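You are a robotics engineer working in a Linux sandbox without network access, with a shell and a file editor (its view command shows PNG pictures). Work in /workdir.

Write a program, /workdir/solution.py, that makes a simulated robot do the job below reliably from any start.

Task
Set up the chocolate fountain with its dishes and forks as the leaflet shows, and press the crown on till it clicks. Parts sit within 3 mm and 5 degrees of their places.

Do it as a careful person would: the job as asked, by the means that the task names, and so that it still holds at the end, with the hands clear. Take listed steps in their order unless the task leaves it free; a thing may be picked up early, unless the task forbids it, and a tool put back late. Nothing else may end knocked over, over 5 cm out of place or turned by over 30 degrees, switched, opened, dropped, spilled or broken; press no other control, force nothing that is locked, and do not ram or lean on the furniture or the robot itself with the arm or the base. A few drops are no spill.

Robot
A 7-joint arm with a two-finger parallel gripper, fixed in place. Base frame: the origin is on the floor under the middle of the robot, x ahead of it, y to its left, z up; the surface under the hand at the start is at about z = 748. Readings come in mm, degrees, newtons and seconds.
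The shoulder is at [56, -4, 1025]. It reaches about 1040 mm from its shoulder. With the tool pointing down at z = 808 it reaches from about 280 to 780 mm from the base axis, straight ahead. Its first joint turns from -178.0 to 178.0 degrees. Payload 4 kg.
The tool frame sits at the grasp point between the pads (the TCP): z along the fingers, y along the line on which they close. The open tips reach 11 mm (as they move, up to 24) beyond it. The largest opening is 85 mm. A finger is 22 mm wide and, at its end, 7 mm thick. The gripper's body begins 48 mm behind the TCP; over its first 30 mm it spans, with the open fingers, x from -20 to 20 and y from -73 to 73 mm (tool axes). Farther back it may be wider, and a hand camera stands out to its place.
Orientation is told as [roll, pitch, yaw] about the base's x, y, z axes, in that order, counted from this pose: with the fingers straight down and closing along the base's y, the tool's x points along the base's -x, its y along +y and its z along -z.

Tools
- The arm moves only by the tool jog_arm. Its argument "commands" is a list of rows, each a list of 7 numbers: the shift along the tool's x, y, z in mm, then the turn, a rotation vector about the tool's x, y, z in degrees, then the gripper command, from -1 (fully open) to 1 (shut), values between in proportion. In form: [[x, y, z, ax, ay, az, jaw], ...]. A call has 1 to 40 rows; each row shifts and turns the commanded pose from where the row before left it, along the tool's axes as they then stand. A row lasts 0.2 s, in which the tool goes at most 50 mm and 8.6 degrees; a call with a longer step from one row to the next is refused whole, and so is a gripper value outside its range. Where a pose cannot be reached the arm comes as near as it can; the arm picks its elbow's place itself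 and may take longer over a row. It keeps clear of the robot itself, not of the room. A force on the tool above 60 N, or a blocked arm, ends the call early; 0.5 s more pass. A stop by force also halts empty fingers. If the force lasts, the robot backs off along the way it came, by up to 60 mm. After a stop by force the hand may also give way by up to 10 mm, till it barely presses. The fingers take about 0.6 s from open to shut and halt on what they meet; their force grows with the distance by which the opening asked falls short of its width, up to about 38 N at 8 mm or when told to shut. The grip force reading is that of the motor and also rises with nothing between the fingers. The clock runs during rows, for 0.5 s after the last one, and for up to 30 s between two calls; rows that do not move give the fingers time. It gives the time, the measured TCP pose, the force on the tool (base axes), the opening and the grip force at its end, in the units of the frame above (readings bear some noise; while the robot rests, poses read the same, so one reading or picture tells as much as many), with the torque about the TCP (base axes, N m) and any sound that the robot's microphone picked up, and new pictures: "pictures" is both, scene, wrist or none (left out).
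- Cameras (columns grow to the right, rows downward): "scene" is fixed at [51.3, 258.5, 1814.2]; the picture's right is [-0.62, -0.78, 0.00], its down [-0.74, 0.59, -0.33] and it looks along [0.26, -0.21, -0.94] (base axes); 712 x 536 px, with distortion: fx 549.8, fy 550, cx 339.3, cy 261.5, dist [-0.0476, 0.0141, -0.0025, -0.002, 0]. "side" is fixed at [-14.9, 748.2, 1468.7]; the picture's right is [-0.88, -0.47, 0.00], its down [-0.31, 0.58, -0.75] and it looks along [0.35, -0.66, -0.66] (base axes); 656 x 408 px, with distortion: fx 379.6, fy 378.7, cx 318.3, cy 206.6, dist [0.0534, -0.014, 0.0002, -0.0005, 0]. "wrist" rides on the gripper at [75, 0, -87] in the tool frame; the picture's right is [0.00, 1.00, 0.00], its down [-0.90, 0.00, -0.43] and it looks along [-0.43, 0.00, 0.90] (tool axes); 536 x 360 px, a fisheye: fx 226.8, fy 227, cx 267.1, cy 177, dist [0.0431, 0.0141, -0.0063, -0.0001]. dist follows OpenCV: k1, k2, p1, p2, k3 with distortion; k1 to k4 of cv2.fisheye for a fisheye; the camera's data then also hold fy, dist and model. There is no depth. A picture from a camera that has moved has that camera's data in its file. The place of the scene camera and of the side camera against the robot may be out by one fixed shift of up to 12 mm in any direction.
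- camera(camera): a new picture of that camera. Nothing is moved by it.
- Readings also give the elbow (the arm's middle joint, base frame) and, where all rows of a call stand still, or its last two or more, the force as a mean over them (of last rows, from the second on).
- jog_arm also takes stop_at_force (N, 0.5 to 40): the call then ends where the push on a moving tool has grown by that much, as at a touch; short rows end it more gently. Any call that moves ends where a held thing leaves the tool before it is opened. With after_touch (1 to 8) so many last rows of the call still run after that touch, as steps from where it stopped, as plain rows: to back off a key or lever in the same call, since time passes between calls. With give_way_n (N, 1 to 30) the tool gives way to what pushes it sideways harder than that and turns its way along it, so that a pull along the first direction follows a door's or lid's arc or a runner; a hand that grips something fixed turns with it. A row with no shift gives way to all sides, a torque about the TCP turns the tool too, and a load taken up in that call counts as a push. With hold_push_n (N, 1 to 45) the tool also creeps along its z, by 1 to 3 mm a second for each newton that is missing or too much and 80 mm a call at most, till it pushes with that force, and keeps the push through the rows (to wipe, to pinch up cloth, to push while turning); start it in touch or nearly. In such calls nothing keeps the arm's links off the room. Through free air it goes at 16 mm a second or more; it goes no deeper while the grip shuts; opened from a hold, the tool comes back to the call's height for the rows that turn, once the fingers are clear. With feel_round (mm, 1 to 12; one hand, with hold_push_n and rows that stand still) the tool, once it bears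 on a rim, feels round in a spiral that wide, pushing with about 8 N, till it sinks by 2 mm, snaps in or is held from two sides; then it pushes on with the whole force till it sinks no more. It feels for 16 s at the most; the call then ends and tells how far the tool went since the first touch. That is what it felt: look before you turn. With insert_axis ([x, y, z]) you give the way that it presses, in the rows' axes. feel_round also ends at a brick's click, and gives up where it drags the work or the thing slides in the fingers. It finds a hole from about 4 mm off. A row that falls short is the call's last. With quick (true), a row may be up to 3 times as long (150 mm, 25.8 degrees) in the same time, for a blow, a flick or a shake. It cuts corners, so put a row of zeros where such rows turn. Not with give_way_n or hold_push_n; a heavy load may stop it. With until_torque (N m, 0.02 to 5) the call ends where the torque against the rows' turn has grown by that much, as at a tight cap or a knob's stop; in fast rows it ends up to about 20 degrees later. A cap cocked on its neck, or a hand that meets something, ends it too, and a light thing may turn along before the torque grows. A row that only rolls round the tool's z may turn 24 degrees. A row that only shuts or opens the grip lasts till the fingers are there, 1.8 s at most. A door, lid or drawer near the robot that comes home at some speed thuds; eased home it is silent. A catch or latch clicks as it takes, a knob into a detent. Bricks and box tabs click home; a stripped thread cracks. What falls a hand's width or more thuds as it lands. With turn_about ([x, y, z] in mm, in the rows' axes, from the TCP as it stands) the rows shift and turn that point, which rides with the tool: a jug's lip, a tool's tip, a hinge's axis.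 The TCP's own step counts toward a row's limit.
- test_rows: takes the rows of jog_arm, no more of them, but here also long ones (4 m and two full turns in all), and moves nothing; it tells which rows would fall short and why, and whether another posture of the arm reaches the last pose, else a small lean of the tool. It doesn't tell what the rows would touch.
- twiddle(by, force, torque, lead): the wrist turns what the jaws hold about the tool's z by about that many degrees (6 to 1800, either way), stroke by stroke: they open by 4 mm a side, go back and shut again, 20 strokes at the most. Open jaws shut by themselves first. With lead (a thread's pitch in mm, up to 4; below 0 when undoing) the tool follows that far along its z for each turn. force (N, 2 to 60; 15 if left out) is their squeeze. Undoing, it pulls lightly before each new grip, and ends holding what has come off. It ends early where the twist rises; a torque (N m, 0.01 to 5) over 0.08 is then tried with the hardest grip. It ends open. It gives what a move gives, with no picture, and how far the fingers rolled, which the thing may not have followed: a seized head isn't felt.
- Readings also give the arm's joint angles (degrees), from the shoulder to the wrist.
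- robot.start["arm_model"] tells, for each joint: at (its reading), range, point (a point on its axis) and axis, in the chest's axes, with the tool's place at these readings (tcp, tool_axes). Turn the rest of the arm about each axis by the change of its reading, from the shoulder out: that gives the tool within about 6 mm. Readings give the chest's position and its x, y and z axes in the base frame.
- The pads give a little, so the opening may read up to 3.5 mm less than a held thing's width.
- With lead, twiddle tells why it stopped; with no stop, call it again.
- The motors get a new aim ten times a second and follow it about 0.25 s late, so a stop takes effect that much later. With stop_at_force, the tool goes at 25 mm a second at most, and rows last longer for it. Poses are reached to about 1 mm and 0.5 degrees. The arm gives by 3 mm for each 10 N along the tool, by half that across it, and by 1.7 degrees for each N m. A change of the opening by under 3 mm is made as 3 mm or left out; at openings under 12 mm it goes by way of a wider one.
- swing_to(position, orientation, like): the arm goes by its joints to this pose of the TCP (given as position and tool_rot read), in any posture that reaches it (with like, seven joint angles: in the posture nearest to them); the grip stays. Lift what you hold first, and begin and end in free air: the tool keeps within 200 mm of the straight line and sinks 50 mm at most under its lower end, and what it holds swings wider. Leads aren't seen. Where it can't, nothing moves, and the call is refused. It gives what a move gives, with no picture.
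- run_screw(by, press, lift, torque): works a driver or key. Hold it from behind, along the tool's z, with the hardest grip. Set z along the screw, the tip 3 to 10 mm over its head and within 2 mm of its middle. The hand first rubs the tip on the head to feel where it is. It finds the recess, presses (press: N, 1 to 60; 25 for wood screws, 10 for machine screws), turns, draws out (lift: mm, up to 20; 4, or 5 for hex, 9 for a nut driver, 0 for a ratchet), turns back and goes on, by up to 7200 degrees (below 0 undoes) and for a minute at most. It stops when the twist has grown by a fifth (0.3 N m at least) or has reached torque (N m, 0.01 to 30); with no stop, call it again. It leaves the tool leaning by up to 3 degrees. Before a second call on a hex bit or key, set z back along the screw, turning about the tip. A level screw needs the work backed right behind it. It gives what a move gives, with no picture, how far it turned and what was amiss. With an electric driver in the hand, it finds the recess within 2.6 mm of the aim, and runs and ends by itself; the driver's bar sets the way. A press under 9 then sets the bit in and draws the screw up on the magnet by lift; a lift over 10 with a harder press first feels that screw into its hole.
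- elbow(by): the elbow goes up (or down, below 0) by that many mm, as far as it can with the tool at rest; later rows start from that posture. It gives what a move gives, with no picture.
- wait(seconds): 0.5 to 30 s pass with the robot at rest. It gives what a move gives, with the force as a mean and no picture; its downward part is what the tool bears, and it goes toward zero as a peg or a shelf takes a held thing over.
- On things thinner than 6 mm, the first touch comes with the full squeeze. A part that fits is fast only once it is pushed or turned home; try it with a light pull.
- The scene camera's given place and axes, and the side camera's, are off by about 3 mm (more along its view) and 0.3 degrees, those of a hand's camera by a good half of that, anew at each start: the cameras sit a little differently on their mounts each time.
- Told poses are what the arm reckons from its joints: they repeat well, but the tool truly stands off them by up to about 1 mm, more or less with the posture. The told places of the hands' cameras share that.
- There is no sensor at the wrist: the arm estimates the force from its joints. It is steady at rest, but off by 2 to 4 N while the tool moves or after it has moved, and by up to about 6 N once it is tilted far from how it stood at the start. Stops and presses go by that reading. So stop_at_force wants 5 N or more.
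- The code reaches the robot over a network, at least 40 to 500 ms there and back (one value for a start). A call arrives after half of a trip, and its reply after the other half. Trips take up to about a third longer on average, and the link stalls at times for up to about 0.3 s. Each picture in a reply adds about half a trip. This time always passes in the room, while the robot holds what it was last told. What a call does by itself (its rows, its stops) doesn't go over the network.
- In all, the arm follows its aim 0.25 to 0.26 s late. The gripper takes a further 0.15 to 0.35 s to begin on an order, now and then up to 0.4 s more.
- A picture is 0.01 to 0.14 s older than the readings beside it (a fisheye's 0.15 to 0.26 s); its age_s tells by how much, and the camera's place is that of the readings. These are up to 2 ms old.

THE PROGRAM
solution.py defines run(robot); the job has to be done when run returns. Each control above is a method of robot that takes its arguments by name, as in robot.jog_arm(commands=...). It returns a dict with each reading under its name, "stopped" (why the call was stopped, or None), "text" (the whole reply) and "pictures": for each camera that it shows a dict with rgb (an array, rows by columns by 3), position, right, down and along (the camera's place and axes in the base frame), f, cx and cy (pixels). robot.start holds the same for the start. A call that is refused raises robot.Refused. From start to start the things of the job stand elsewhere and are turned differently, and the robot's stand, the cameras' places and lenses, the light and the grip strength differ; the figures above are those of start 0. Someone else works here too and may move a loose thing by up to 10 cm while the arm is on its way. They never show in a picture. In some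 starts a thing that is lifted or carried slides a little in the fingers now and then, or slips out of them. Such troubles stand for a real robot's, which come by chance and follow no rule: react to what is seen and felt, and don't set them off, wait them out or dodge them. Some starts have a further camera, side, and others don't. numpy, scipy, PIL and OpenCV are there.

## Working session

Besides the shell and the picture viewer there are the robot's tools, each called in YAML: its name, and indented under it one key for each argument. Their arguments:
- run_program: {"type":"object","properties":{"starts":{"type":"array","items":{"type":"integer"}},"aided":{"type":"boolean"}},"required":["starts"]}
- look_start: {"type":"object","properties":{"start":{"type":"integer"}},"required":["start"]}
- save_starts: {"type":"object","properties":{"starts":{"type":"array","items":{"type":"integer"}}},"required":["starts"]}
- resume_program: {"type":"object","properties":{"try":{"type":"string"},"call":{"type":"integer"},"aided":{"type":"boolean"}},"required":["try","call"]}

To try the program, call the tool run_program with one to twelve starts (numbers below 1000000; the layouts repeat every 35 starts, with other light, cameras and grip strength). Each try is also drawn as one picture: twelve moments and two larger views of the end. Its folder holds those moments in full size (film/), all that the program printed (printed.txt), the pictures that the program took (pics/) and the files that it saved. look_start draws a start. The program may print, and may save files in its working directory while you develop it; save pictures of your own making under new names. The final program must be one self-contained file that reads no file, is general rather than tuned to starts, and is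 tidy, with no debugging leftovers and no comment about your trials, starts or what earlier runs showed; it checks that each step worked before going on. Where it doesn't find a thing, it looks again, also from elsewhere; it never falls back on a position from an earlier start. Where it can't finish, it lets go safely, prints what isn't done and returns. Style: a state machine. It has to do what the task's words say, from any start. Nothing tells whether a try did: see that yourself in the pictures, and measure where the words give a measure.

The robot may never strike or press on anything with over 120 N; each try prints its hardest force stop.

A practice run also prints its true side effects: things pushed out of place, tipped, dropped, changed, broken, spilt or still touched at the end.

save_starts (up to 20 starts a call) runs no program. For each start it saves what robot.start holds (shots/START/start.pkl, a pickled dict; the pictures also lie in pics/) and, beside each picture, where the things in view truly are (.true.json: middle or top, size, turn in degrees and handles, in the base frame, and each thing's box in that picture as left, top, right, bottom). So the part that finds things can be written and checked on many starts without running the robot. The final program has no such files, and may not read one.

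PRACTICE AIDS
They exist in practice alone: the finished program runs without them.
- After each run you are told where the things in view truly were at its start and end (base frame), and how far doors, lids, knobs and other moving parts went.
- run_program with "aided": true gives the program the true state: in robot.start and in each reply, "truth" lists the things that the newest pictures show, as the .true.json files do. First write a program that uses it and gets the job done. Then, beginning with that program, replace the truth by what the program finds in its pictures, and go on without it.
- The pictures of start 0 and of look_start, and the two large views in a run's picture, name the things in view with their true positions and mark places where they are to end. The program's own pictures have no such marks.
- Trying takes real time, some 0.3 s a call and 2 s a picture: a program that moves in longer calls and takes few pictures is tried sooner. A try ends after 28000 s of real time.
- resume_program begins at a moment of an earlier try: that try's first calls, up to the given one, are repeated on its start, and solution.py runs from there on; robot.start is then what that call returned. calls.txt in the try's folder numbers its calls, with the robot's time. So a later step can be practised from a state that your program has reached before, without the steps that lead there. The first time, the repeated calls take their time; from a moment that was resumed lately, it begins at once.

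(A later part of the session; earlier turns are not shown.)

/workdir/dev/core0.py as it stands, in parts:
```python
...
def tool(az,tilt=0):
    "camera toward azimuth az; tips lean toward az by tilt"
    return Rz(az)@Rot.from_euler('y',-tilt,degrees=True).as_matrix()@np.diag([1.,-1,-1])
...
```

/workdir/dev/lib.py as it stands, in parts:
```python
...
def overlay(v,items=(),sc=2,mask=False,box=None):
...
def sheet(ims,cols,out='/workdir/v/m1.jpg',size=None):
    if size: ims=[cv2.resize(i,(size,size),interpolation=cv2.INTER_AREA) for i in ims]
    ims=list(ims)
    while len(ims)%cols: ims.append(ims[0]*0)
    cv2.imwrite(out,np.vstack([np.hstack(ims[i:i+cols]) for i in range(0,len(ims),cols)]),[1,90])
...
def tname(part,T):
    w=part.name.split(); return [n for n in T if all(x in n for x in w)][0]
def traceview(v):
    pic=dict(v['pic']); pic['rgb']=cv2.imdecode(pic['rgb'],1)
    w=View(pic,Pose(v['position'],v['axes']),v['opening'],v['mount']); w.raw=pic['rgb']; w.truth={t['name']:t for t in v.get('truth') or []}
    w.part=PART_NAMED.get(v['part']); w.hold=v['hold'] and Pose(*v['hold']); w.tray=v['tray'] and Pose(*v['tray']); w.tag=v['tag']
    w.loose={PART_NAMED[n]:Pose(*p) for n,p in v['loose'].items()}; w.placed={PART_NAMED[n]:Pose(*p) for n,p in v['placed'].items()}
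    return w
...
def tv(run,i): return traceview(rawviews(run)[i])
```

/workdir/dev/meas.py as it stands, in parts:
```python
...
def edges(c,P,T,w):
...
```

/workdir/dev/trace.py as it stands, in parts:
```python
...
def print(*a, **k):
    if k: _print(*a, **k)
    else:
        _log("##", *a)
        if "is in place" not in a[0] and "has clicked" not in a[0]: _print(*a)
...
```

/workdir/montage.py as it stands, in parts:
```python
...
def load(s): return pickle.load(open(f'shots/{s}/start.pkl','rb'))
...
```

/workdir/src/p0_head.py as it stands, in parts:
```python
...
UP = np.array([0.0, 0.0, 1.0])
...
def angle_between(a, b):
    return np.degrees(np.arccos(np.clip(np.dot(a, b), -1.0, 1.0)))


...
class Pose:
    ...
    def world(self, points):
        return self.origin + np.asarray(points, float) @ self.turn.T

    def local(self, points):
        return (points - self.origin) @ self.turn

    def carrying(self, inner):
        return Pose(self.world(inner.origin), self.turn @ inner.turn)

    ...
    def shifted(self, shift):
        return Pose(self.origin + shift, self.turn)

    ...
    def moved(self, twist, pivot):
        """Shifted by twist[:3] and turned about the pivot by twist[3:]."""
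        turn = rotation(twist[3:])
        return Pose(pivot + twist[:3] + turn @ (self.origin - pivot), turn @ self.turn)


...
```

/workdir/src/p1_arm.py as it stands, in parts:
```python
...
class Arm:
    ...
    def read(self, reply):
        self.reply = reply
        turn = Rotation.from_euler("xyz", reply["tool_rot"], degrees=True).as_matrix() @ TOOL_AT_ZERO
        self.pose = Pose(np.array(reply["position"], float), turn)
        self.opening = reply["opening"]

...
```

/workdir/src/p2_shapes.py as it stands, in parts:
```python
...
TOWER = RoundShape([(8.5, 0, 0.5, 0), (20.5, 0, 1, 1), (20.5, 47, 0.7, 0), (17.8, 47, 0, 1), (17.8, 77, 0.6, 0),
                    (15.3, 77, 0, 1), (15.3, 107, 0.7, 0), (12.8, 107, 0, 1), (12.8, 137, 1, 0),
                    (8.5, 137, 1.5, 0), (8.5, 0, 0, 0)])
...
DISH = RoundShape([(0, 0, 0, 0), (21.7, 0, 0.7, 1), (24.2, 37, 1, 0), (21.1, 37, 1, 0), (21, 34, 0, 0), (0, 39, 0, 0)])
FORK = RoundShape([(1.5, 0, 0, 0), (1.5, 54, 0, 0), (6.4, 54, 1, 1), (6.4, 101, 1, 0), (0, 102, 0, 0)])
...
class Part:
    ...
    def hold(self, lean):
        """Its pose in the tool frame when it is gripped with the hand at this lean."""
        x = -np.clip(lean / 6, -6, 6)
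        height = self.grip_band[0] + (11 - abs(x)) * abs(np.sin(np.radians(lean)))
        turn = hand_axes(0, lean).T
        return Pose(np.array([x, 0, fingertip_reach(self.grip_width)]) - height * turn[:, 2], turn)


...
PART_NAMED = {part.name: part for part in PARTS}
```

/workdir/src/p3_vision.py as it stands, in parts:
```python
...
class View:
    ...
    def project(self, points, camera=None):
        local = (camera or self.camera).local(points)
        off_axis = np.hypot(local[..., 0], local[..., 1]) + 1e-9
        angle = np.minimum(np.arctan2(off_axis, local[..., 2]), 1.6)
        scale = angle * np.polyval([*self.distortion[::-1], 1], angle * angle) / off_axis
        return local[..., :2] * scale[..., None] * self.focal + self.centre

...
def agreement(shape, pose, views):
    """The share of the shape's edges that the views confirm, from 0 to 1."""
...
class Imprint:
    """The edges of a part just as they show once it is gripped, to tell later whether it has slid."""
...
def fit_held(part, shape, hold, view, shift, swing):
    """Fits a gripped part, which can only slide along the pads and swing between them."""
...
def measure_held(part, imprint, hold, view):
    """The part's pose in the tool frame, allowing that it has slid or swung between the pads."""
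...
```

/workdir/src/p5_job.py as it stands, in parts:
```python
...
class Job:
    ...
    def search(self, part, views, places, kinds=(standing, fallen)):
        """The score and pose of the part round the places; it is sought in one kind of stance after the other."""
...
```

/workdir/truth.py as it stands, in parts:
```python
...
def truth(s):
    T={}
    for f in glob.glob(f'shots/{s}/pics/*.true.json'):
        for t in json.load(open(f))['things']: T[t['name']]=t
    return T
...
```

View /workdir/v/m1.jpg

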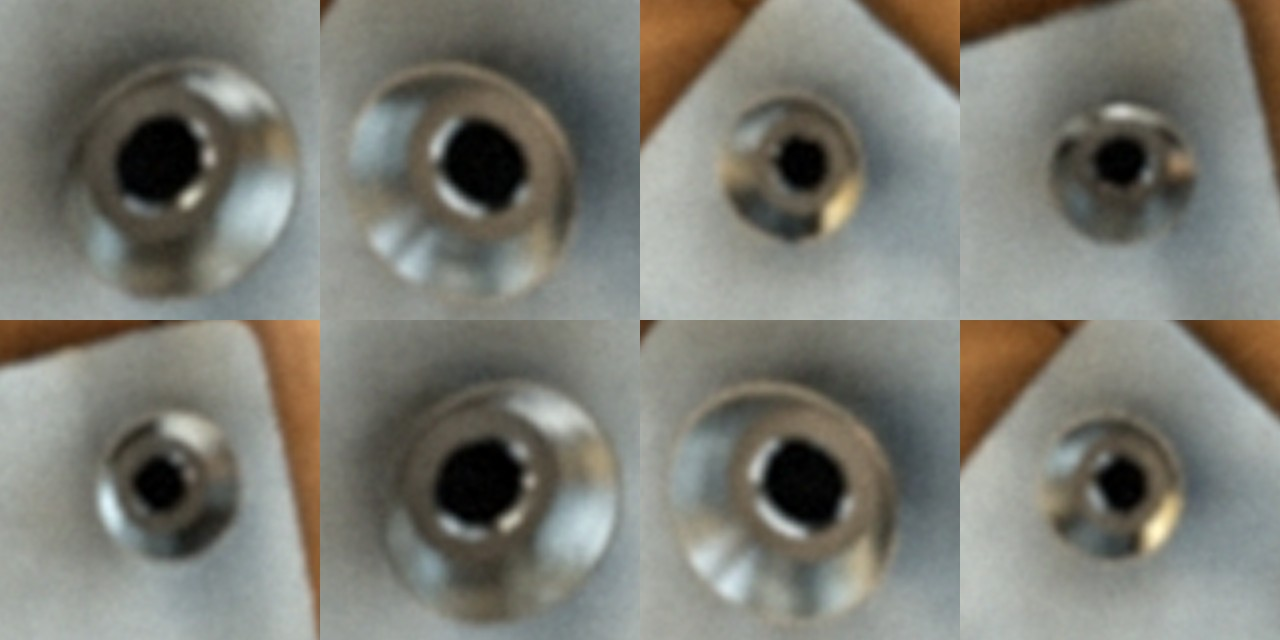

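```bash
cd /workdir && cat > dev/margins.py <<'E'
import sys,re,glob,collections,numpy as np
S=collections.defaultdict(list)
for d in sys.argv[1:]:
    buf=[]
    for l in open(d+'/trace.txt'):
        m=re.match(r'([A-Z_]+) (.*) -> ([A-Z_]+) ',l)
        if not m: buf.append(l); continue
        for b in buf:
            s=re.match(r'  (measure|held|search [a-z ]+?|seated [a-z ]+?|tray \w+) (\d\.\d+)',b)
            if not s: continue
            e=re.search(r'ERR \[(.*?)\]',b); e=np.array([float(x) for x in e[1].split()]) if e else None
            if e is None or np.abs(e).max()>5: continue
            k=s[1].split()[0]; n=' '.join(s[1].split()[1:]) if k in('search','seated') else '' if k=='tray' else m[2]
            if k=='measure' and m[1] not in('FIND_PART',): continue
            if k=='search' and m[1]!='SURVEY': continue
            S[k,n].append((float(s[2]),d[-3:]))
        buf=[]
for k in sorted(S):
    v=sorted(S[k]); print(f'{k[0]:8}{k[1]:17} n={len(v):4} med {v[len(v)//2][0]:.2f}  low',' '.join(f'{a:.2f}@{b}' for a,b in v[:4]))
E
python dev/margins.py runs/01[5-8]*
```

```text
held    auger             n=  60 med 0.69  low 0.56@118 0.59@118 0.61@170 0.62@105
held    banana dish       n=  65 med 0.71  low 0.56@144 0.61@t68 0.63@116 0.63@208
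held    basin             n=  64 med 0.65  low 0.56@109 0.57@144 0.58@169 0.58@169
held    blue fork         n=  62 med 0.72  low 0.59@113 0.59@124 0.60@113 0.60@129
held    crown             n=  58 med 0.50  low 0.38@169 0.41@116 0.41@126 0.42@158
held    fudge dish        n=  64 med 0.75  low 0.60@t68 0.61@t68 0.64@208 0.65@169
held    green fork        n=  62 med 0.69  low 0.52@136 0.53@126 0.58@126 0.59@104
held    large tier        n=  60 med 0.57  low 0.48@120 0.48@120 0.48@169 0.49@129
held    marshmallow dish  n=  62 med 0.75  low 0.51@118 0.64@169 0.66@116 0.66@172
held    middle tier       n=  60 med 0.53  low 0.41@124 0.43@170 0.43@t68 0.44@t68
held    orange fork       n=  64 med 0.73  low 0.50@105 0.55@105 0.57@121 0.57@122
held    purple fork       n=  64 med 0.71  low 0.57@172 0.58@144 0.58@172 0.62@208
held    small tier        n=  60 med 0.54  low 0.44@118 0.46@118 0.46@170 0.48@170
held    strawberry dish   n=  62 med 0.76  low 0.55@121 0.64@169 0.65@104 0.68@106
held    tower             n=  60 med 0.63  low 0.49@116 0.51@167 0.52@167 0.53@116
measure auger             n=  30 med 0.64  low 0.40@115 0.44@136 0.45@113 0.48@114
measure banana dish       n=  33 med 0.73  low 0.43@115 0.52@136 0.57@122 0.60@122
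measure basin             n=  37 med 0.55  low 0.50@129 0.50@169 0.51@170 0.52@121
measure blue fork         n=  33 med 0.63  low 0.51@158 0.55@118 0.55@t68 0.56@126
measure crown             n=  34 med 0.46  low 0.34@t68 0.34@t68 0.35@t68 0.39@116
measure fudge dish        n=  35 med 0.68  low 0.44@t68 0.45@208 0.52@129 0.57@169
measure green fork        n=  40 med 0.59  low 0.51@t68 0.52@208 0.53@124 0.53@126
measure large tier        n=  33 med 0.61  low 0.48@t68 0.52@118 0.52@158 0.52@208
measure marshmallow dish  n=  33 med 0.75  low 0.34@158 0.60@118 0.63@169 0.68@112
measure middle tier       n=  30 med 0.58  low 0.51@t68 0.52@158 0.52@208 0.53@165
measure orange fork       n=  32 med 0.70  low 0.43@118 0.45@136 0.56@109 0.64@158
measure purple fork       n=  35 med 0.57  low 0.48@t68 0.50@170 0.51@118 0.51@158
measure small tier        n=  31 med 0.57  low 0.47@129 0.50@169 0.52@144 0.52@170
measure strawberry dish   n=  36 med 0.74  low 0.60@169 0.64@158 0.65@168 0.67@136
measure tower             n=  30 med 0.60  low 0.45@128 0.47@158 0.47@208 0.49@t68
search  auger             n=  30 med 0.55  low 0.34@120 0.35@118 0.37@121 0.37@136
search  banana dish       n=  31 med 0.52  low 0.39@208 0.39@t68 0.44@116 0.44@170
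search  basin             n=  32 med 0.57  low 0.48@169 0.51@109 0.52@116 0.52@t68
search  blue fork         n=  32 med 0.63  low 0.53@169 0.54@126 0.56@118 0.57@109
search  crown             n=  32 med 0.57  low 0.39@105 0.44@t68 0.49@169 0.51@208
search  fudge dish        n=  30 med 0.43  low 0.33@169 0.36@109 0.37@116 0.37@136
search  green fork        n=  32 med 0.56  low 0.49@118 0.49@170 0.51@120 0.51@208
search  large tier        n=  32 med 0.57  low 0.44@t68 0.49@109 0.52@118 0.53@158
search  marshmallow dish  n=  32 med 0.57  low 0.40@118 0.41@208 0.42@169 0.44@t68
search  middle tier       n=  32 med 0.56  low 0.42@t68 0.50@136 0.50@169 0.51@116
search  orange fork       n=  32 med 0.69  low 0.43@118 0.43@129 0.59@170 0.60@136
search  purple fork       n=  32 med 0.52  low 0.40@118 0.42@115 0.42@136 0.44@106
search  small tier        n=  32 med 0.54  low 0.45@t68 0.46@208 0.48@158 0.48@169
search  strawberry dish   n=  32 med 0.51  low 0.37@109 0.40@158 0.42@144 0.42@169
search  tower             n=  32 med 0.55  low 0.41@136 0.46@t68 0.48@116 0.48@169
seated  auger             n=  30 med 0.55  low 0.37@t68 0.45@122 0.45@128 0.45@158
seated  banana dish       n=  64 med 0.66  low 0.40@118 0.43@128 0.44@158 0.44@t68
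seated  basin             n=  32 med 0.54  low 0.49@116 0.49@121 0.49@169 0.50@165
seated  blue fork         n=  62 med 0.56  low 0.31@114 0.32@105 0.33@169 0.34@116
seated  crown             n=  29 med 0.45  low 0.39@129 0.39@208 0.40@121 0.40@158
seated  fudge dish        n=  64 med 0.44  low 0.32@t68 0.33@128 0.33@170 0.34@158
seated  green fork        n=  62 med 0.55  low 0.42@208 0.42@208 0.45@128 0.46@158
seated  large tier        n=  30 med 0.47  low 0.38@208 0.40@116 0.41@169 0.43@118
seated  marshmallow dish  n=  62 med 0.67  low 0.48@128 0.48@t68 0.52@118 0.54@208
seated  middle tier       n=  30 med 0.32  low 0.25@158 0.26@t68 0.28@116 0.28@169
seated  orange fork       n=  62 med 0.54  low 0.27@118 0.32@167 0.39@118 0.40@129
seated  purple fork       n=  64 med 0.34  low 0.26@t68 0.28@124 0.28@126 0.29@112
seated  small tier        n=  30 med 0.39  low 0.31@208 0.32@t68 0.33@158 0.34@172
seated  strawberry dish   n=  62 med 0.63  low 0.32@118 0.37@158 0.37@t68 0.38@121
seated  tower             n=  30 med 0.47  low 0.42@116 0.42@208 0.42@t68 0.43@158
tray                      n=1568 med 0.62  low 0.41@113 0.41@118 0.41@129 0.41@172
```

```bash
cd /workdir && cat > /tmp/a.py <<'E'
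exec(open('dev/lib.py').read())
ims=[]
for i in (118,119,120):
    v=tv('018_start166',i); p=v.tool.carrying(v.hold); c=p.world([0,0,80])
    ims.append(overlay(v,[],4,box=(v.project(c),50)))
v0=tv('018_start166',118); part=v0.part; im=Imprint(FORK,v0.tool.carrying(v0.hold),v0)
print(len(im.edges[0]),im.edges[2].sum())
ims.append(overlay(v0,[(im,v0.tool.carrying(v0.hold))],4,box=(v0.project(v0.tool.carrying(v0.hold).world([0,0,80])),50)))
v=tv('018_start166',120)
st=fit_held(part,im,v.hold,v,.4,.2); r=measure_held(part,im,v.hold,v); print(st[0],r[0],v.hold.local(r[1].origin))
for q in (st,r): ims.append(overlay(v,[(im,v.tool.carrying(q[1]))],4,box=(v.project(v.tool.carrying(v.hold).world([0,0,80])),50)))
sheet(ims,3)
E
python /tmp/a.py
```

```text
14 25.846357840371944
0.6015321579912567 0.7505992609400928 [6.62 0.26 3.12]
```

View /workdir/v/m1.jpg

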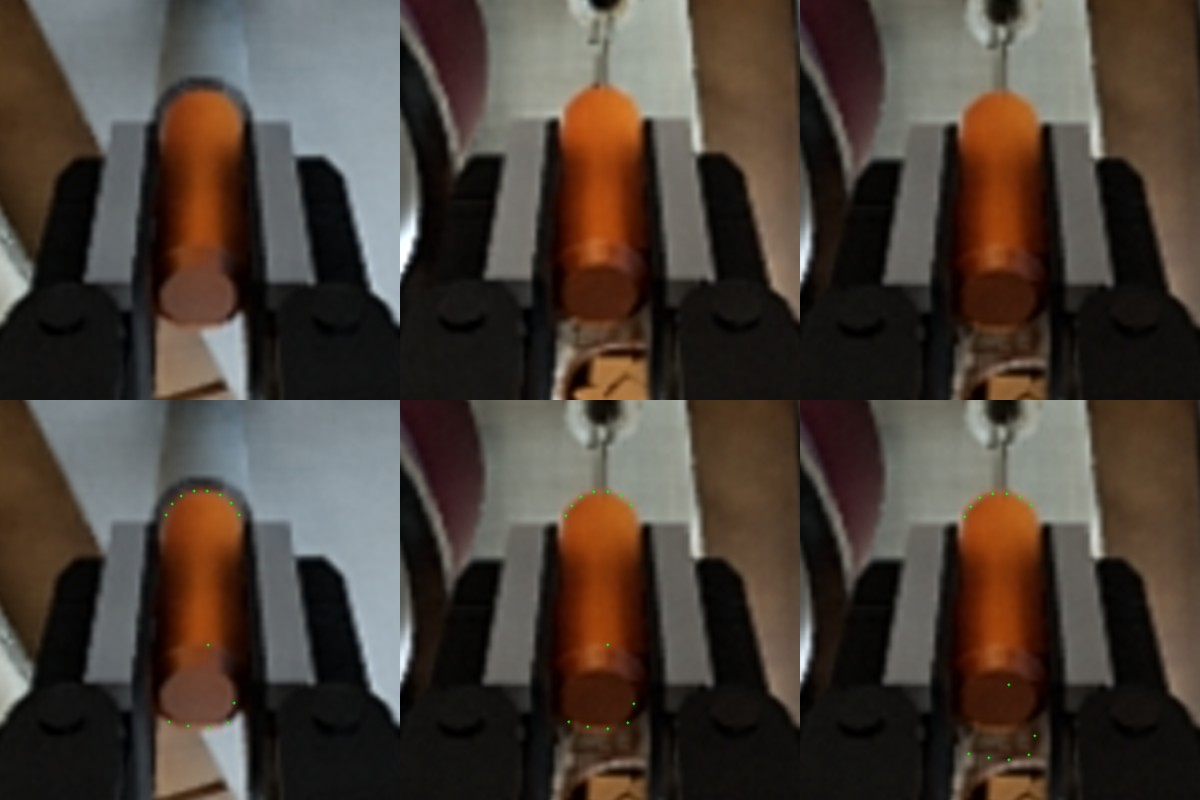

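```bash
cd /workdir && cat > /tmp/b.py <<'E'
import sys,re,glob,numpy as np
for d in sorted(glob.glob('runs/01[0-8]*')):
    try: L=open(d+'/trace.txt')
    except: continue
    buf=[]
    for l in L:
        if l.startswith('  view'): view=l.split()[1]; continue
        m=re.match(r'([A-Z_]+) (.*) -> ([A-Z_]+) ',l)
        if not m: buf.append((view if 'view' in dir() else '',l)); continue
        for v,b in buf:
            sw=re.search(r'held.*change \[(.*?)\] swing ([\d.]+) ERR \[(.*?)\] truetilt (\d+)',b)
            if sw:
                ch=np.array(sw[1].split(),float); e=np.array(sw[3].split(),float)
                if float(sw[2])>1.5 or np.abs(ch).max()>1.6 or np.abs(e).max()>2.4 or int(sw[4])>2: print(d[5:].replace('start',''),v,m[1][:3],m[2],b.strip().replace('foot change','').replace('truetilt','tt'))
        buf=[]
E
python /tmp/b.py | cut -c1-130
```

```text
010_49 93 CAR green fork held 0.54  [-1.8  0.2  0.6] swing 0.9 ERR [-0.9 -0.5  0.3] tt 0
011_72 28 CAR tower held 0.53  [-13.2   0.5  -1.3] swing 5.5 ERR [-4.5 -6.1 -1.3] tt 0
011_72 29 INS tower held 0.51  [ 0.   0.3 -0.3] swing 0.0 ERR [-5.1 -5.9 -2. ] tt 5
011_75 21 CAR auger held 0.61  [-0.  -0.6 -0. ] swing 0.1 ERR [ 0.3  0.3 -2.7] tt 0
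011_75 109 CAR green fork held 0.48  [-1.9 -0.9 -2.4] swing 0.5 ERR [-0.7 -1.2 -3. ] tt 0
011_75 116 CAR blue fork held 0.55  [-1.6 -0.4 -2.5] swing 0.3 ERR [-0.5 -1.  -2. ] tt 0
011_75 123 CAR orange fork held 0.50  [ 3.5 -0.3  1.1] swing 3.0 ERR [0.3 1.  1.7] tt 0
011_75 124 INS orange fork held 0.47  [-4.5  0.2 -5.9] swing 2.4 ERR [-0.7 -1.8 -4.3] tt 3
011_90 18 CAR basin held 0.57  [-0.4 -0.4  0.2] swing 0.2 ERR [-0.6  0.   3. ] tt 0
011_90 19 INS basin held 0.55  [-0.2 -0.1 -0.3] swing 0.1 ERR [-0.8  0.3  2.8] tt 0
011_90 32 CAR tower held 0.57  [-0.5 -0.6  0.2] swing 0.1 ERR [-0.6 -0.6  2.8] tt 1
011_90 60 CAR crown held 0.56  [-0.1 -0.7 -0.4] swing 3.1 ERR [-0.2 -0.5  0.3] tt 3
013_73 48 INS middle tier held 0.48  [ 0.   0.1 -0. ] swing 0.1 ERR [ 0.3 -0.7  2.7] tt 1
013_73 127 CAR purple fork held 0.72  [ 0.  -0.1 -0. ] swing 0.0 ERR [-0.2  0.4  2.6] tt 0
013_73 128 INS purple fork held 0.74  [-0.2 -0.   0.2] swing 0.0 ERR [-0.3  0.3  2.5] tt 0
014_101 47 CAR middle tier held 0.44  [-0.3 -0.1 -0. ] swing 0.0 ERR [-0.4  0.4  2.6] tt 0
014_82 15 CAR basin held 0.64  [-2.   0.2 -0.6] swing 0.9 ERR [-1.4 -1.6  0.3] tt 1
014_82 63 CAR crown held 0.57  [-0.8  0.2  2.9] swing 0.7 ERR [-0.1  0.4  0.6] tt 2
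014_82 64 INS crown held 0.50  [-0.1  0.   0.1] swing 0.0 ERR [-0.3  0.4  1.2] tt 3
014_82 79 CAR banana dish held 0.70  [-3.5  0.5  4.8] swing 2.8 ERR [-0.1 -2.8 -0.7] tt 0
014_82 80 INS banana dish held 0.72  [0.1 0.1 0. ] swing 0.1 ERR [ 0.1 -2.9 -1.4] tt 2
014_82 107 CAR green fork held 0.74  [-1.5  0.6  0.1] swing 1.8 ERR [-0.1 -0.7  3.6] tt 0
014_82 108 INS green fork held 0.72  [ 0.1  0.  -0. ] swing 0.0 ERR [-0.1 -0.7  3.9] tt 2
015_122 63 CAR crown held 0.58  [ 0.1 -0.5  0.2] swing 2.3 ERR [0.8 0.  0.2] tt 0
015_136 55 INS middle tier held 0.53  [0.  0.  0.1] swing 0.3 ERR [0.4 0.4 2.7] tt 0
016_105 16 INS basin held 0.62  [ 0.1  0.1 -0. ] swing 0.0 ERR [-2.5  0.4  0.9] tt 0
016_105 63 CAR crown held 0.49  [-0.  -0.   0.1] swing 0.1 ERR [0.3 0.5 1.7] tt 3
016_105 64 INS crown held 0.49  [-0.  -0.   0.1] swing 0.2 ERR [-0.1  0.6  1.6] tt 3
016_112 118 CAR blue fork held 0.69  [-0.3  0.4 -2.5] swing 0.2 ERR [-0.4  0.2 -0. ] tt 0
016_118 126 CAR orange fork held 0.81  [-1.4  0.  -2.6] swing 0.2 ERR [-0.4 -1.4 -1.2] tt 0
016_124 115 CAR blue fork held 0.62  [-4.9  0.3  0.6] swing 2.7 ERR [-0.5 -1.5  1.3] tt 0
016_124 116 INS blue fork held 0.59  [ 0.1 -0.  -0.2] swing 0.0 ERR [-1.2 -1.   1.6] tt 3
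017_126 40 CAR tower held 0.53  [-0.5  0.1 -0.1] swing 0.2 ERR [-1.2 -0.3  2.6] tt 0
017_126 77 CAR crown held 0.49  [-0.6  0.   3.7] swing 6.9 ERR [-0.5  0.9  0.5] tt 3
017_126 78 INS crown held 0.41  [-0.3  0.   0.4] swing 0.0 ERR [-0.2  0.7  0.4] tt 4
017_126 93 CAR banana dish held 0.68  [-0.9  0.4  4.8] swing 1.0 ERR [-0.5 -1.3 -0.2] tt 2
017_126 94 INS banana dish held 0.80  [2.  0.6 1.5] swing 1.9 ERR [-0.9 -0.3  1.4] tt 1
017_127 159 CAR purple fork held 0.74  [ 0.2  0.9 -2.5] swing 1.2 ERR [-1.2 -0.3 -1.7] tt 0
017_128 31 CAR tower held 0.58  [ 0.8  0.6 -2. ] swing 1.1 ERR [-1.  -0.2  1.1] tt 1
017_128 88 CAR banana dish held 0.70  [-2.1  0.5 -1.3] swing 1.6 ERR [ 0.9 -2.3 -1.5] tt 2
017_128 89 INS banana dish held 0.80  [2.2 0.  1.4] swing 2.2 ERR [ 0.5 -0.1  0.2] tt 3
017_128 139 INS blue fork held 0.66  [-0.7  0.4 -2.4] swing 0.8 ERR [-0.9 -1.6 -1.6] tt 0
017_129 151 INS orange fork held 0.67  [ 0.8  0.3 -3.5] swing 2.0 ERR [-1.2 -1.7 -3.4] tt 0
017_158 207 CAR purple fork held 0.72  [ 1.3 -0.3  1.9] swing 1.1 ERR [0.6 0.1 0.2] tt 1
018_166 95 CAR strawberry dish held 0.71  [-1.1 -0.7  2.2] swing 0.9 ERR [ 0.3 -0.4 -1.1] tt 0
018_166 120 INS orange fork held 0.75  [6.6 0.3 3.1] swing 5.8 ERR [1.1 1.4 2.8] tt 0
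018_167 80 INS banana dish held 0.79  [ 1.9 -0.1  1.4] swing 1.4 ERR [-0.5  0.4  0.2] tt 0
018_209 56 INS middle tier held 0.64  [ 0.6 -0.  -1.4] swing 2.1 ERR [ 0.2 -0.3 -0.6] tt 1
```

```bash
cd /workdir && cat > dev/heldset.py <<'E'
"collects (grip view, later views) of held parts"
exec(open('dev/lib.py').read())
out=[]
for d in sorted(glob.glob('runs/01[1-9]*')+glob.glob('runs/02*')):
    if not os.path.exists(d+'/views.pkl'): continue
    V=pickle.load(open(d+'/views.pkl','rb')); cur=None
    for i,v in enumerate(V):
        if v['hold'] and v['truth'] and 'mount' in v:
            if cur is None: cur=[d[5:],i]; out.append(cur)
            cur.append(v)
        else: cur=None
pickle.dump([c for c in out if len(c)>3],open('dev/held.pkl','wb')); print(len(out))
E
python dev/heldset.py; cat > dev/heldeval.py <<'E'
exec(open('dev/lib.py').read())
H=pickle.load(open('dev/held.pkl','rb')); R=[]
for run,i,*vs in H[int(sys.argv[1])::2]:
    g=traceview(vs[0]); part=g.part; first=traceview(vs[1]); hold=first.hold
    im=Imprint(part.shape,g.tool.carrying(hold),g)
    try: n=tname(part,g.truth)
    except: continue
    c0=g.tool.local(np.array(g.truth[n]['centre']))
    for k,v in enumerate(vs[1:3]):
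        v=traceview(v)
        if n not in v.truth or abs(v.opening-part.grip_width)>6: continue
        true=v.tool.local(np.array(v.truth[n]['centre']))-c0
        pivot=part.grip_band[1]*UP
        steady=fit_held(part,im,hold,v,0.4,0.2 if part.shape.height>50 else 0.7)
        guesses=[hold.moved(np.r_[-slide*hold.axis,0,swing,0],hold.world(pivot)) for slide in (0,5,10,16) for swing in (0,-7,7,-18,18)]
        fits=[fit_held(part,im,q,v,2.5,3.5) for q in guesses]
        flat=[fit_held(part,im,hold.shifted(-s*hold.axis),v,2.5,.2) for s in (-4,0,4,9,15)]
        R.append(dict(run=run,view=i+1+k,part=part.name,true=true,tilt=v.truth[n]['tilt'],told=v.tool.carrying(hold).tilt,hold=(hold.origin,hold.turn),own=agreement(im,g.tool.carrying(hold),[g]),n=len(im.edges[0]),
            steady=(steady[0],steady[1].origin,steady[1].turn),fits=[(s,p.origin,p.turn) for s,p in fits],flat=[(s,p.origin,p.turn) for s,p in flat]))
pickle.dump(R,open(f'/tmp/held{sys.argv[1]}.pkl','wb'))
E
export OMP_NUM_THREADS=1; time (python dev/heldeval.py 0 & python dev/heldeval.py 1; wait)
```

```text
604
real	1m56.185s
user	3m48.035s
sys	0m0.542s
```

```bash
cd /workdir && cat > /tmp/c.py <<'E'
exec(open('dev/lib.py').read())
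R=sum([pickle.load(open(f'/tmp/held{i}.pkl','rb')) for i in (0,1)],[]); print(len(R))
for r in sorted(R,key=lambda r:(r['part'].split()[-1],r['run'])):
    part=PART_NAMED[r['part']]; hold=Pose(*r['hold']); pivot=part.grip_band[1]*UP
    h=20.3 if part.shape is DISH else 68 if part.shape is TOWER else part.shape.height/2
    def merit(x):
        p=Pose(x[1],x[2]); return x[0]-0.003*np.linalg.norm(p.world(pivot)-hold.world(pivot))-0.006*min(angle_between(p.axis,hold.axis),10)
    b=max(r['fits'],key=merit); f=max(r['flat'],key=merit); s=r['steady']
    d=lambda x:(Pose(x[1],x[2]).world([0,0,h])-hold.world([0,0,h]))[[0,2]].round(1)
    sw=lambda x:angle_between(x[2][:,2],hold.axis)
    if merit(b)>s[0]+0.05 or np.linalg.norm(r['true'])>1.5 or abs(r['tilt']-r['told'])>2.2:
        print(f"{r['run'].replace('start',''):8}{r['view']:4}{r['part'][:9]:10}true {r['true'][[0,2]].round(1)} t{r['tilt']}/{r['told']:.0f} own {r['own']:.2f} st {s[0]:.2f} | {b[0]:.2f} {d(b)} sw {sw(b):.1f} | {f[0]:.2f} {d(f)}")
E
python /tmp/c.py
```

```text
1123
013_73    24auger     true [-0.   0.1] t0/0 own 0.78 st 0.63 | 0.69 [ 1.  -0.2] sw 0.3 | 0.68 [ 1.3 -0.7]
016_118   23auger     true [-0.1 -0. ] t0/0 own 0.78 st 0.56 | 0.61 [ 0.3 -0. ] sw 0.3 | 0.60 [ 0.9 -0.7]
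017_128   23auger     true [0.5 2.7] t0/0 own 0.76 st 0.62 | 0.70 [1.1 0.2] sw 0.2 | 0.68 [0.7 0.9]
017_128   24auger     true [-0.   1.8] t0/0 own 0.76 st 0.59 | 0.66 [1.2 0.9] sw 0.4 | 0.67 [0.1 2.7]
018_166   24auger     true [-0.1  0.2] t0/0 own 0.77 st 0.70 | 0.77 [0.2 0.8] sw 0.4 | 0.74 [0.6 0.1]
018_167   23auger     true [ 0.3 -0.1] t0/0 own 0.82 st 0.63 | 0.72 [1.1 0.6] sw 0.1 | 0.72 [1.1 0.6]
018_172   23auger     true [0.6 1.8] t0/0 own 0.80 st 0.61 | 0.68 [0.  1.3] sw 0.2 | 0.67 [-0.5  1.8]
018_172   24auger     true [0.8 1.2] t0/0 own 0.80 st 0.67 | 0.73 [0.2 0.9] sw 0.3 | 0.70 [-0.4  1.6]
014_82    15basin     true [-1.1 -0.3] t1/0 own 0.82 st 0.38 | 0.64 [-2.2 -0.5] sw 0.9 | 0.61 [-2.  -0.7]
014_82    63crown     true [-0.8 -2.9] t2/0 own 0.85 st 0.43 | 0.57 [-0.1 -3.1] sw 0.8 | 0.58 [ 0.3 -3.6]
014_82    64crown     true [-0.9 -2.5] t3/1 own 0.85 st 0.34 | 0.50 [-0.4 -2.9] sw 0.7 | 0.50 [-0.  -3.5]
015_122   63crown     true [ 0.2 -0.4] t0/0 own 0.80 st 0.48 | 0.59 [ 0.6 -0.1] sw 2.4 | 0.56 [ 2.4 -2.1]
015_122   64crown     true [0.8 0.4] t2/2 own 0.80 st 0.49 | 0.58 [0.5 0.4] sw 2.8 | 0.55 [ 2.1 -1.5]
016_105   63crown     true [-0.3 -0.6] t3/0 own 0.86 st 0.49 | 0.49 [-0.2  0.1] sw 0.9 | 0.49 [-0.1 -0.1]
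016_105   64crown     true [-0.  -0.8] t3/0 own 0.86 st 0.49 | 0.51 [-0.7  0.4] sw 0.5 | 0.50 [-0.4  0.1]
017_126   77crown     true [-1.3 -4.2] t3/0 own 0.73 st 0.13 | 0.51 [-1.4 -3.9] sw 7.1 | 0.44 [ 1.  -5.4]
017_126   78crown     true [-1.6 -4.7] t4/7 own 0.73 st 0.17 | 0.42 [-1.6 -4.3] sw 7.8 | 0.41 [ 0.3 -5.6]
013_73    87marshmall true [-1.6 -0.6] t1/0 own 0.87 st 0.65 | 0.67 [-1.  -0.4] sw 0.2 | 0.67 [-1.2 -0.2]
014_101   86banana di true [ 0.3 -0.2] t2/0 own 0.85 st 0.70 | 0.76 [ 1.4 -0.6] sw 1.4 | 0.72 [ 1.3 -0.6]
014_101   93marshmall true [ 0.8 -1.1] t0/0 own 0.84 st 0.60 | 0.62 [-0.4  1. ] sw 1.3 | 0.61 [0.7 0.2]
014_82    79banana di true [-0.3 -5.9] t0/0 own 0.84 st 0.26 | 0.70 [-2.1 -5. ] sw 2.7 | 0.66 [ 0.2 -6.9]
014_82    80banana di true [ 0.  -6.5] t2/2 own 0.84 st 0.35 | 0.79 [-0.3 -6.4] sw 0.9 | 0.77 [ 0.  -6.7]
015_106  102strawberr true [ 0.6 -1.3] t0/0 own 0.87 st 0.68 | 0.71 [-0.6  0.7] sw 1.4 | 0.69 [ 0.4 -0.2]
015_136   94marshmall true [ 1.6 -1.2] t0/0 own 0.84 st 0.67 | 0.69 [-0.2  0.2] sw 0.7 | 0.67 [ 0.3 -0.3]
015_136   95marshmall true [ 1.8 -0.7] t1/0 own 0.84 st 0.77 | 0.78 [0.8 0.4] sw 0.4 | 0.77 [0.5 0.6]
015_136   87banana di true [ 1.3 -0.6] t0/0 own 0.86 st 0.78 | 0.79 [0.3 0. ] sw 0.7 | 0.78 [0.1 0.1]
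016_105   80banana di true [-0.2  1.4] t1/1 own 0.84 st 0.78 | 0.80 [ 1.  -0.4] sw 0.9 | 0.77 [ 0.6 -0.1]
016_105   95strawberr true [-0.1 -0.3] t0/0 own 0.87 st 0.71 | 0.74 [0.4 0. ] sw 0.7 | 0.72 [ 0.8 -0.3]
016_105   96strawberr true [-0.4 -0.5] t0/1 own 0.87 st 0.79 | 0.79 [0.3 0.1] sw 0.6 | 0.80 [ 0.6 -0.1]
016_120   90banana di true [-1.1 -1. ] t0/0 own 0.82 st 0.68 | 0.70 [ 0.3 -0.7] sw 0.6 | 0.69 [-0.  -0.3]
016_120  106strawberr true [-1.2  0.1] t0/0 own 0.87 st 0.72 | 0.73 [-0.8  0.3] sw 0.3 | 0.72 [-0.7  0.2]
016_120   98marshmall true [-1.4 -0.1] t1/0 own 0.85 st 0.70 | 0.71 [ 0.4 -0. ] sw 0.3 | 0.71 [ 0.5 -0.1]
016_121   72fudge dis true [ 0.7 -1.3] t1/1 own 0.81 st 0.70 | 0.71 [ 0.1 -0.1] sw 0.6 | 0.71 [ 0.2 -0.1]
016_121   95strawberr true [0.9 0.9] t0/0 own 0.83 st 0.53 | 0.59 [-1.6  1.9] sw 2.1 | 0.55 [ 0.5 -0.1]
017_126   93banana di true [-1.2 -4.7] t2/0 own 0.85 st 0.38 | 0.69 [ 0.7 -5.5] sw 0.7 | 0.67 [ 0.4 -5.4]
017_126   94banana di true [-0.8 -4.6] t1/1 own 0.85 st 0.39 | 0.80 [ 1.2 -6.1] sw 1.4 | 0.73 [ 0.7 -5.7]
017_128   88banana di true [ 0.9 -0. ] t2/0 own 0.83 st 0.62 | 0.70 [-1.7  1.1] sw 1.5 | 0.63 [-0.7  0.4]
017_129   89banana di true [-0.8  0.5] t1/1 own 0.81 st 0.74 | 0.76 [ 1.3 -0.2] sw 1.2 | 0.74 [0.7 0.2]
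017_129   97marshmall true [-1.5 -0.9] t0/0 own 0.82 st 0.74 | 0.76 [-0.  -0.7] sw 0.4 | 0.75 [-0.1 -0.7]
018_166   95strawberr true [-0.2 -4.1] t0/0 own 0.87 st 0.63 | 0.71 [-0.7 -2.2] sw 1.2 | 0.71 [ 0.1 -2.9]
018_166   96strawberr true [ 0.2 -4.9] t1/1 own 0.87 st 0.52 | 0.80 [ 0.4 -3.6] sw 0.6 | 0.80 [ 0.4 -3.7]
018_68   168strawberr true [-1.  -0.6] t0/0 own 0.84 st 0.68 | 0.70 [-0.7  0.4] sw 0.6 | 0.69 [-0.2 -0.1]
018_68   169strawberr true [-1.3 -1.6] t0/0 own 0.84 st 0.76 | 0.76 [-0.4  0. ] sw 0.7 | 0.76 [ 0.1 -0.5]
018_68   160marshmall true [-0.9 -0.7] t0/0 own 0.83 st 0.68 | 0.69 [-0.2  0.1] sw 0.5 | 0.68 [-0.5  0.3]
011_75   124orange fo true [ 0.4 -0. ] t3/0 own 0.79 st 0.50 | 0.74 [-0.9  3.8] sw 0.8 | 0.70 [0.1 1.8]
011_75   131purple fo true [ 0.2 -0.5] t0/0 own 0.81 st 0.74 | 0.80 [-0.7  1.5] sw 0.2 | 0.79 [ 0.8 -0.6]
014_101  118blue fork true [0.1 0.2] t0/0 own 0.80 st 0.64 | 0.71 [0.  0.1] sw 0.6 | 0.64 [0.1 0.2]
014_101  109green for true [0.  0.8] t0/0 own 0.79 st 0.55 | 0.62 [0.4 1.3] sw 1.2 | 0.58 [0.4 0.4]
014_76   111blue fork true [-1.   1.7] t0/0 own 0.82 st 0.61 | 0.78 [0.1 1. ] sw 0.5 | 0.72 [0.1 1.4]
014_76   112blue fork true [-0.8  1.7] t1/0 own 0.82 st 0.60 | 0.79 [0.3 1. ] sw 0.3 | 0.75 [0.2 1.3]
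014_82   115blue fork true [-0.3 -0.3] t1/0 own 0.78 st 0.58 | 0.64 [-0.6  0.3] sw 0.3 | 0.61 [-0.5  0.1]
014_82   116blue fork true [-1.1  0. ] t1/1 own 0.78 st 0.56 | 0.64 [-1.7  1.3] sw 0.3 | 0.64 [-0.9  0.1]
014_82   107green for true [-0.5  2.5] t0/0 own 0.81 st 0.55 | 0.74 [ 0. -0.] sw 1.8 | 0.67 [-1.1  2.8]
014_82   108green for true [-0.6  2.8] t2/2 own 0.81 st 0.58 | 0.75 [0.  0.9] sw 0.7 | 0.73 [-0.7  2.5]
015_104  127purple fo true [0.1 1. ] t0/0 own 0.78 st 0.68 | 0.71 [ 0.  -0.4] sw 0.9 | 0.70 [ 0.4 -0.3]
015_136  111green for true [-0.3  0.3] t1/0 own 0.84 st 0.58 | 0.66 [-0.6  2.4] sw 1.5 | 0.67 [ 1.2 -1.1]
015_136  118blue fork true [0.1 0.4] t0/0 own 0.80 st 0.65 | 0.72 [0.  1.2] sw 0.7 | 0.70 [0.2 0.6]
015_136  119blue fork true [0.9 0.1] t0/0 own 0.80 st 0.57 | 0.72 [ 1.6 -1.1] sw 4.4 | 0.64 [0.2 0.5]
016_105  111blue fork true [-0.   0.5] t0/0 own 0.84 st 0.72 | 0.79 [0.2 0.2] sw 0.3 | 0.73 [-0.4  0.9]
016_105  112blue fork true [-0.5  0.4] t1/1 own 0.84 st 0.73 | 0.79 [ 0.1 -0. ] sw 0.3 | 0.72 [-0.5  0.8]
016_105  103green for true [-0.4 -0.3] t0/0 own 0.79 st 0.62 | 0.70 [0.1 0.1] sw 0.4 | 0.67 [ 1.  -1.3]
016_105  119orange fo true [-0.7  0.1] t0/0 own 0.83 st 0.50 | 0.57 [-1.6  2.6] sw 0.4 | 0.57 [-1.2  1.9]
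016_109   89blue fork true [-0.4 -0.2] t0/0 own 0.82 st 0.66 | 0.75 [-0.5 -0.1] sw 0.4 | 0.68 [-0.5  0.1]
016_112  118blue fork true [0.1 2. ] t0/0 own 0.79 st 0.51 | 0.69 [-0.5  2.5] sw 0.2 | 0.68 [-0.4  2.5]
016_112  119blue fork true [0.1 2.2] t0/0 own 0.79 st 0.63 | 0.72 [0.1 0.7] sw 0.4 | 0.70 [-0.1  1.2]
016_113  128purple fo true [-0.1  0.7] t0/0 own 0.81 st 0.61 | 0.67 [0.3 0.4] sw 0.4 | 0.64 [0.4 0.2]
016_114  120orange fo true [0.1 0. ] t0/0 own 0.89 st 0.73 | 0.80 [-0.5 -0.3] sw 0.5 | 0.77 [-0.5  0.1]
016_118  126orange fo true [-0.7  0.8] t0/0 own 0.83 st 0.71 | 0.81 [-0.7  0.3] sw 0.9 | 0.81 [-1.6  2.1]
016_118  127orange fo true [-0.7  0.3] t1/0 own 0.83 st 0.69 | 0.83 [-2.   2.2] sw 0.2 | 0.81 [-1.8  2. ]
016_118  118blue fork true [ 0.3 -0.4] t0/0 own 0.80 st 0.75 | 0.81 [0.1 0.5] sw 0.3 | 0.78 [0.2 0.4]
016_118  119blue fork true [-0.   0.3] t0/0 own 0.80 st 0.69 | 0.77 [-0.9  2.5] sw 1.1 | 0.77 [0.1 0.4]
016_120  122blue fork true [0.5 0.1] t0/0 own 0.81 st 0.71 | 0.77 [ 0.  -0.3] sw 0.2 | 0.74 [ 0.7 -1.4]
016_120  123blue fork true [0.3 0.4] t0/0 own 0.81 st 0.70 | 0.76 [-0.4  0.3] sw 0.5 | 0.73 [ 0.5 -1.3]
016_120  115green for true [0.1 0.5] t1/0 own 0.76 st 0.60 | 0.68 [-0.  -0.1] sw 0.6 | 0.62 [ 0.1 -0.3]
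016_121  103green for true [0.4 1.3] t1/0 own 0.79 st 0.52 | 0.67 [0.3 0.6] sw 0.5 | 0.59 [0.5 0.6]
016_121  104green for true [0.6 1.1] t2/1 own 0.79 st 0.69 | 0.76 [-0.   0.4] sw 0.5 | 0.73 [-0.6  1.6]
016_121  119orange fo true [0.3 0.3] t0/0 own 0.85 st 0.60 | 0.66 [-0.3 -0.9] sw 1.4 | 0.63 [-0.5  0.4]
016_121  111blue fork true [0.6 0.5] t0/0 own 0.75 st 0.52 | 0.66 [-0.4  0. ] sw 0.4 | 0.55 [-2.1  2.4]
016_121  112blue fork true [0.  0.7] t0/1 own 0.75 st 0.62 | 0.69 [-1.3  2.4] sw 0.8 | 0.66 [-1.   1.5]
016_124  115blue fork true [-0.7  0.3] t0/0 own 0.82 st 0.48 | 0.61 [-2.5  0. ] sw 1.9 | 0.58 [-4.4  3.9]
016_124  116blue fork true [-1.1  0.8] t3/3 own 0.82 st 0.39 | 0.61 [-2.2 -0.4] sw 2.9 | 0.54 [-4.2  4.5]
017_126  158orange fo true [-0.4  1.6] t0/0 own 0.87 st 0.74 | 0.78 [-0.1 -0.5] sw 1.3 | 0.78 [-1.1  2. ]
017_126  159orange fo true [-0.   1.6] t0/0 own 0.87 st 0.66 | 0.74 [-0.   0.6] sw 0.5 | 0.69 [0.  0.9]
017_127  159purple fo true [0.1 0.7] t0/0 own 0.79 st 0.65 | 0.72 [0.1 0.3] sw 0.5 | 0.66 [0.1 0.3]
017_128  146orange fo true [0.2 0.1] t0/0 own 0.84 st 0.57 | 0.63 [-0.4 -0.1] sw 0.5 | 0.57 [-0.5  0.2]
017_129  150orange fo true [-0.6 -0.1] t0/0 own 0.85 st 0.64 | 0.72 [-0.4 -0.3] sw 0.1 | 0.72 [-0.4 -0.2]
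017_129  151orange fo true [-0.5 -0.3] t0/0 own 0.85 st 0.55 | 0.62 [-0.4  0.8] sw 0.7 | 0.55 [-0.4  0.3]
017_158  207purple fo true [-0.4  0.2] t1/0 own 0.72 st 0.64 | 0.72 [ 1.8 -0.4] sw 1.1 | 0.71 [ 1.  -0.3]
018_166  119orange fo true [-0.1 -0. ] t0/0 own 0.83 st 0.60 | 0.72 [ 2.1 -1.8] sw 5.7 | 0.66 [0.2 0.6]
018_166  120orange fo true [-0.5  0.1] t0/0 own 0.83 st 0.62 | 0.75 [ 1.9 -2.5] sw 5.8 | 0.62 [-0.2  0.6]
018_166  111blue fork true [0.1 0.1] t0/0 own 0.81 st 0.66 | 0.77 [0.8 0.3] sw 0.7 | 0.78 [ 1.7 -1.4]
018_166  112blue fork true [0.6 0.4] t0/0 own 0.81 st 0.59 | 0.75 [1.  0.6] sw 0.7 | 0.75 [ 1.7 -0.9]
018_167  127purple fo true [-0.3  0.4] t0/0 own 0.82 st 0.68 | 0.79 [-0.2 -0.1] sw 0.3 | 0.75 [ 0.4 -1. ]
018_167  119orange fo true [-0.7  0.1] t0/0 own 0.84 st 0.74 | 0.81 [-0.2 -0.6] sw 1.2 | 0.77 [ 0.2 -0.4]
018_167  120orange fo true [-0.9  0.1] t1/1 own 0.84 st 0.72 | 0.81 [-0.7 -0.2] sw 0.5 | 0.81 [-0.8  0.1]
018_169  111blue fork true [-0.4 -0.3] t0/0 own 0.82 st 0.72 | 0.78 [-0.2 -0.4] sw 1.7 | 0.77 [-0.5  1.1]
018_169  112blue fork true [-0.2 -0.4] t1/1 own 0.82 st 0.70 | 0.77 [-0.5  0. ] sw 0.7 | 0.76 [-0.7  0.7]
018_169  104green for true [ 0.3 -0. ] t1/0 own 0.79 st 0.74 | 0.81 [ 0.2 -0.6] sw 1.1 | 0.75 [-0.1  0.6]
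018_169  119orange fo true [-0.3  0.3] t0/0 own 0.85 st 0.62 | 0.67 [-0.5 -0.3] sw 0.5 | 0.66 [-0.6  0.1]
018_208  104green for true [-0.2  0. ] t1/0 own 0.75 st 0.69 | 0.77 [-0.1 -1.1] sw 1.2 | 0.71 [-0.3  0. ]
018_209  111green for true [0.5 0.3] t0/0 own 0.79 st 0.69 | 0.77 [0.8 0.4] sw 0.4 | 0.77 [ 1.5 -0.8]
018_209  128orange fo true [-0.8  0.4] t0/0 own 0.87 st 0.71 | 0.81 [-1.5  1.7] sw 1.1 | 0.78 [-0.5 -0.4]
018_68   201purple fo true [1.1 0.2] t0/0 own 0.78 st 0.62 | 0.75 [0.5 0.9] sw 0.1 | 0.74 [0.5 0.8]
018_68   176green for true [-1.   0.1] t1/0 own 0.76 st 0.56 | 0.64 [-0.7 -0.1] sw 0.6 | 0.63 [-0.7  0.3]
018_68   192orange fo true [-1.  -0.3] t0/0 own 0.85 st 0.68 | 0.76 [-0.2 -1.2] sw 1.2 | 0.74 [-1.2  0.8]
018_68   193orange fo true [-1.4  0.4] t1/1 own 0.85 st 0.69 | 0.75 [-1.8  2. ] sw 0.5 | 0.75 [-1.4  1.2]
014_76    39large tie true [-0.5  1. ] t2/0 own 0.79 st 0.44 | 0.52 [-0.3  0.6] sw 0.8 | 0.46 [-0.8  1.4]
014_76    40large tie true [-0.1  1.2] t1/1 own 0.79 st 0.48 | 0.56 [-0.4  0.4] sw 1.1 | 0.48 [-0.7  0.8]
016_105   39large tie true [-1.  -0.1] t0/0 own 0.82 st 0.58 | 0.59 [ 0.3 -0.3] sw 0.1 | 0.59 [ 0.3 -0.3]
016_105   40large tie true [-1.4 -0.3] t0/0 own 0.82 st 0.58 | 0.59 [-0.1  0. ] sw 0.4 | 0.58 [-0.1  0.1]
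016_112   46large tie true [1.5 0.1] t0/0 own 0.81 st 0.62 | 0.63 [-0.1  0. ] sw 0.1 | 0.63 [-0.1  0. ]
016_112   47large tie true [1.7 0.1] t0/0 own 0.81 st 0.63 | 0.64 [0.6 0.2] sw 0.2 | 0.63 [0.6 0.1]
016_114   40large tie true [-0.6  1.4] t0/0 own 0.81 st 0.64 | 0.64 [-0.   0.1] sw 0.2 | 0.63 [-0.1  0.2]
016_115   56small tie true [ 1.  -0.5] t0/0 own 0.77 st 0.58 | 0.59 [ 0.5 -0.2] sw 0.7 | 0.58 [ 0.6 -0.2]
016_116   39large tie true [ 0.  -1.4] t0/0 own 0.80 st 0.57 | 0.58 [ 0.2 -0.4] sw 0.2 | 0.57 [-0.  -0.2]
017_129   48large tie true [-1.7 -0.4] t0/0 own 0.78 st 0.49 | 0.52 [-0.8 -0.5] sw 0.6 | 0.51 [-0.6 -0.8]
017_129   49large tie true [-2.2 -0.3] t0/0 own 0.78 st 0.51 | 0.54 [-0.9 -0.6] sw 0.4 | 0.54 [-0.6 -1. ]
017_144   48large tie true [-0.5  1. ] t0/0 own 0.81 st 0.54 | 0.55 [-0.6  0.3] sw 0.4 | 0.55 [-0.3 -0. ]
018_166   39large tie true [-0.6 -1.3] t1/0 own 0.82 st 0.63 | 0.68 [-1.4 -0.1] sw 0.5 | 0.66 [-1.2 -0.5]
018_166   40large tie true [-1.9 -0.9] t1/0 own 0.82 st 0.61 | 0.66 [-1.3 -0.3] sw 0.5 | 0.63 [-1.1 -0.6]
018_208   39large tie true [ 0.2 -1.4] t0/0 own 0.79 st 0.51 | 0.52 [ 0.4 -0.5] sw 0.0 | 0.52 [ 0.4 -0.5]
018_209   56middle ti true [-0.1  0.1] t1/1 own 0.83 st 0.56 | 0.63 [-1.   0.7] sw 1.7 | 0.57 [-0.5 -0.2]
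018_209   63small tie true [-0.5 -0.4] t0/0 own 0.75 st 0.55 | 0.55 [-0.5 -0.3] sw 0.4 | 0.55 [-0.4 -0.5]
011_72    29tower     true [0.2 0.5] t5/0 own 0.79 st 0.73 | 0.73 [ 0.1 -0. ] sw 0.0 | 0.73 [0.1 0. ]
016_112   38tower     true [1.5 0.1] t0/0 own 0.79 st 0.66 | 0.66 [-0.2  0.3] sw 0.1 | 0.66 [-0.2  0.2]
016_112   39tower     true [ 1.5 -0.2] t0/0 own 0.79 st 0.69 | 0.69 [-0.4 -0. ] sw 0.1 | 0.68 [-0.1 -0.6]
017_126   40tower     true [-1.6  2.3] t0/0 own 0.81 st 0.53 | 0.54 [-1.5  2.4] sw 0.2 | 0.55 [-1.   1.5]
017_126   41tower     true [-1.7  1.8] t0/0 own 0.81 st 0.61 | 0.62 [-1.  1.] sw 0.2 | 0.62 [-1.1  1.3]
017_128   31tower     true [-1.3  1.6] t1/0 own 0.75 st 0.51 | 0.58 [-1.  2.] sw 1.1 | 0.53 [-0.4 -0.1]
017_128   32tower     true [-1.   1.3] t0/1 own 0.75 st 0.46 | 0.56 [-0.8  1.5] sw 1.1 | 0.50 [-0.5 -0.3]
```

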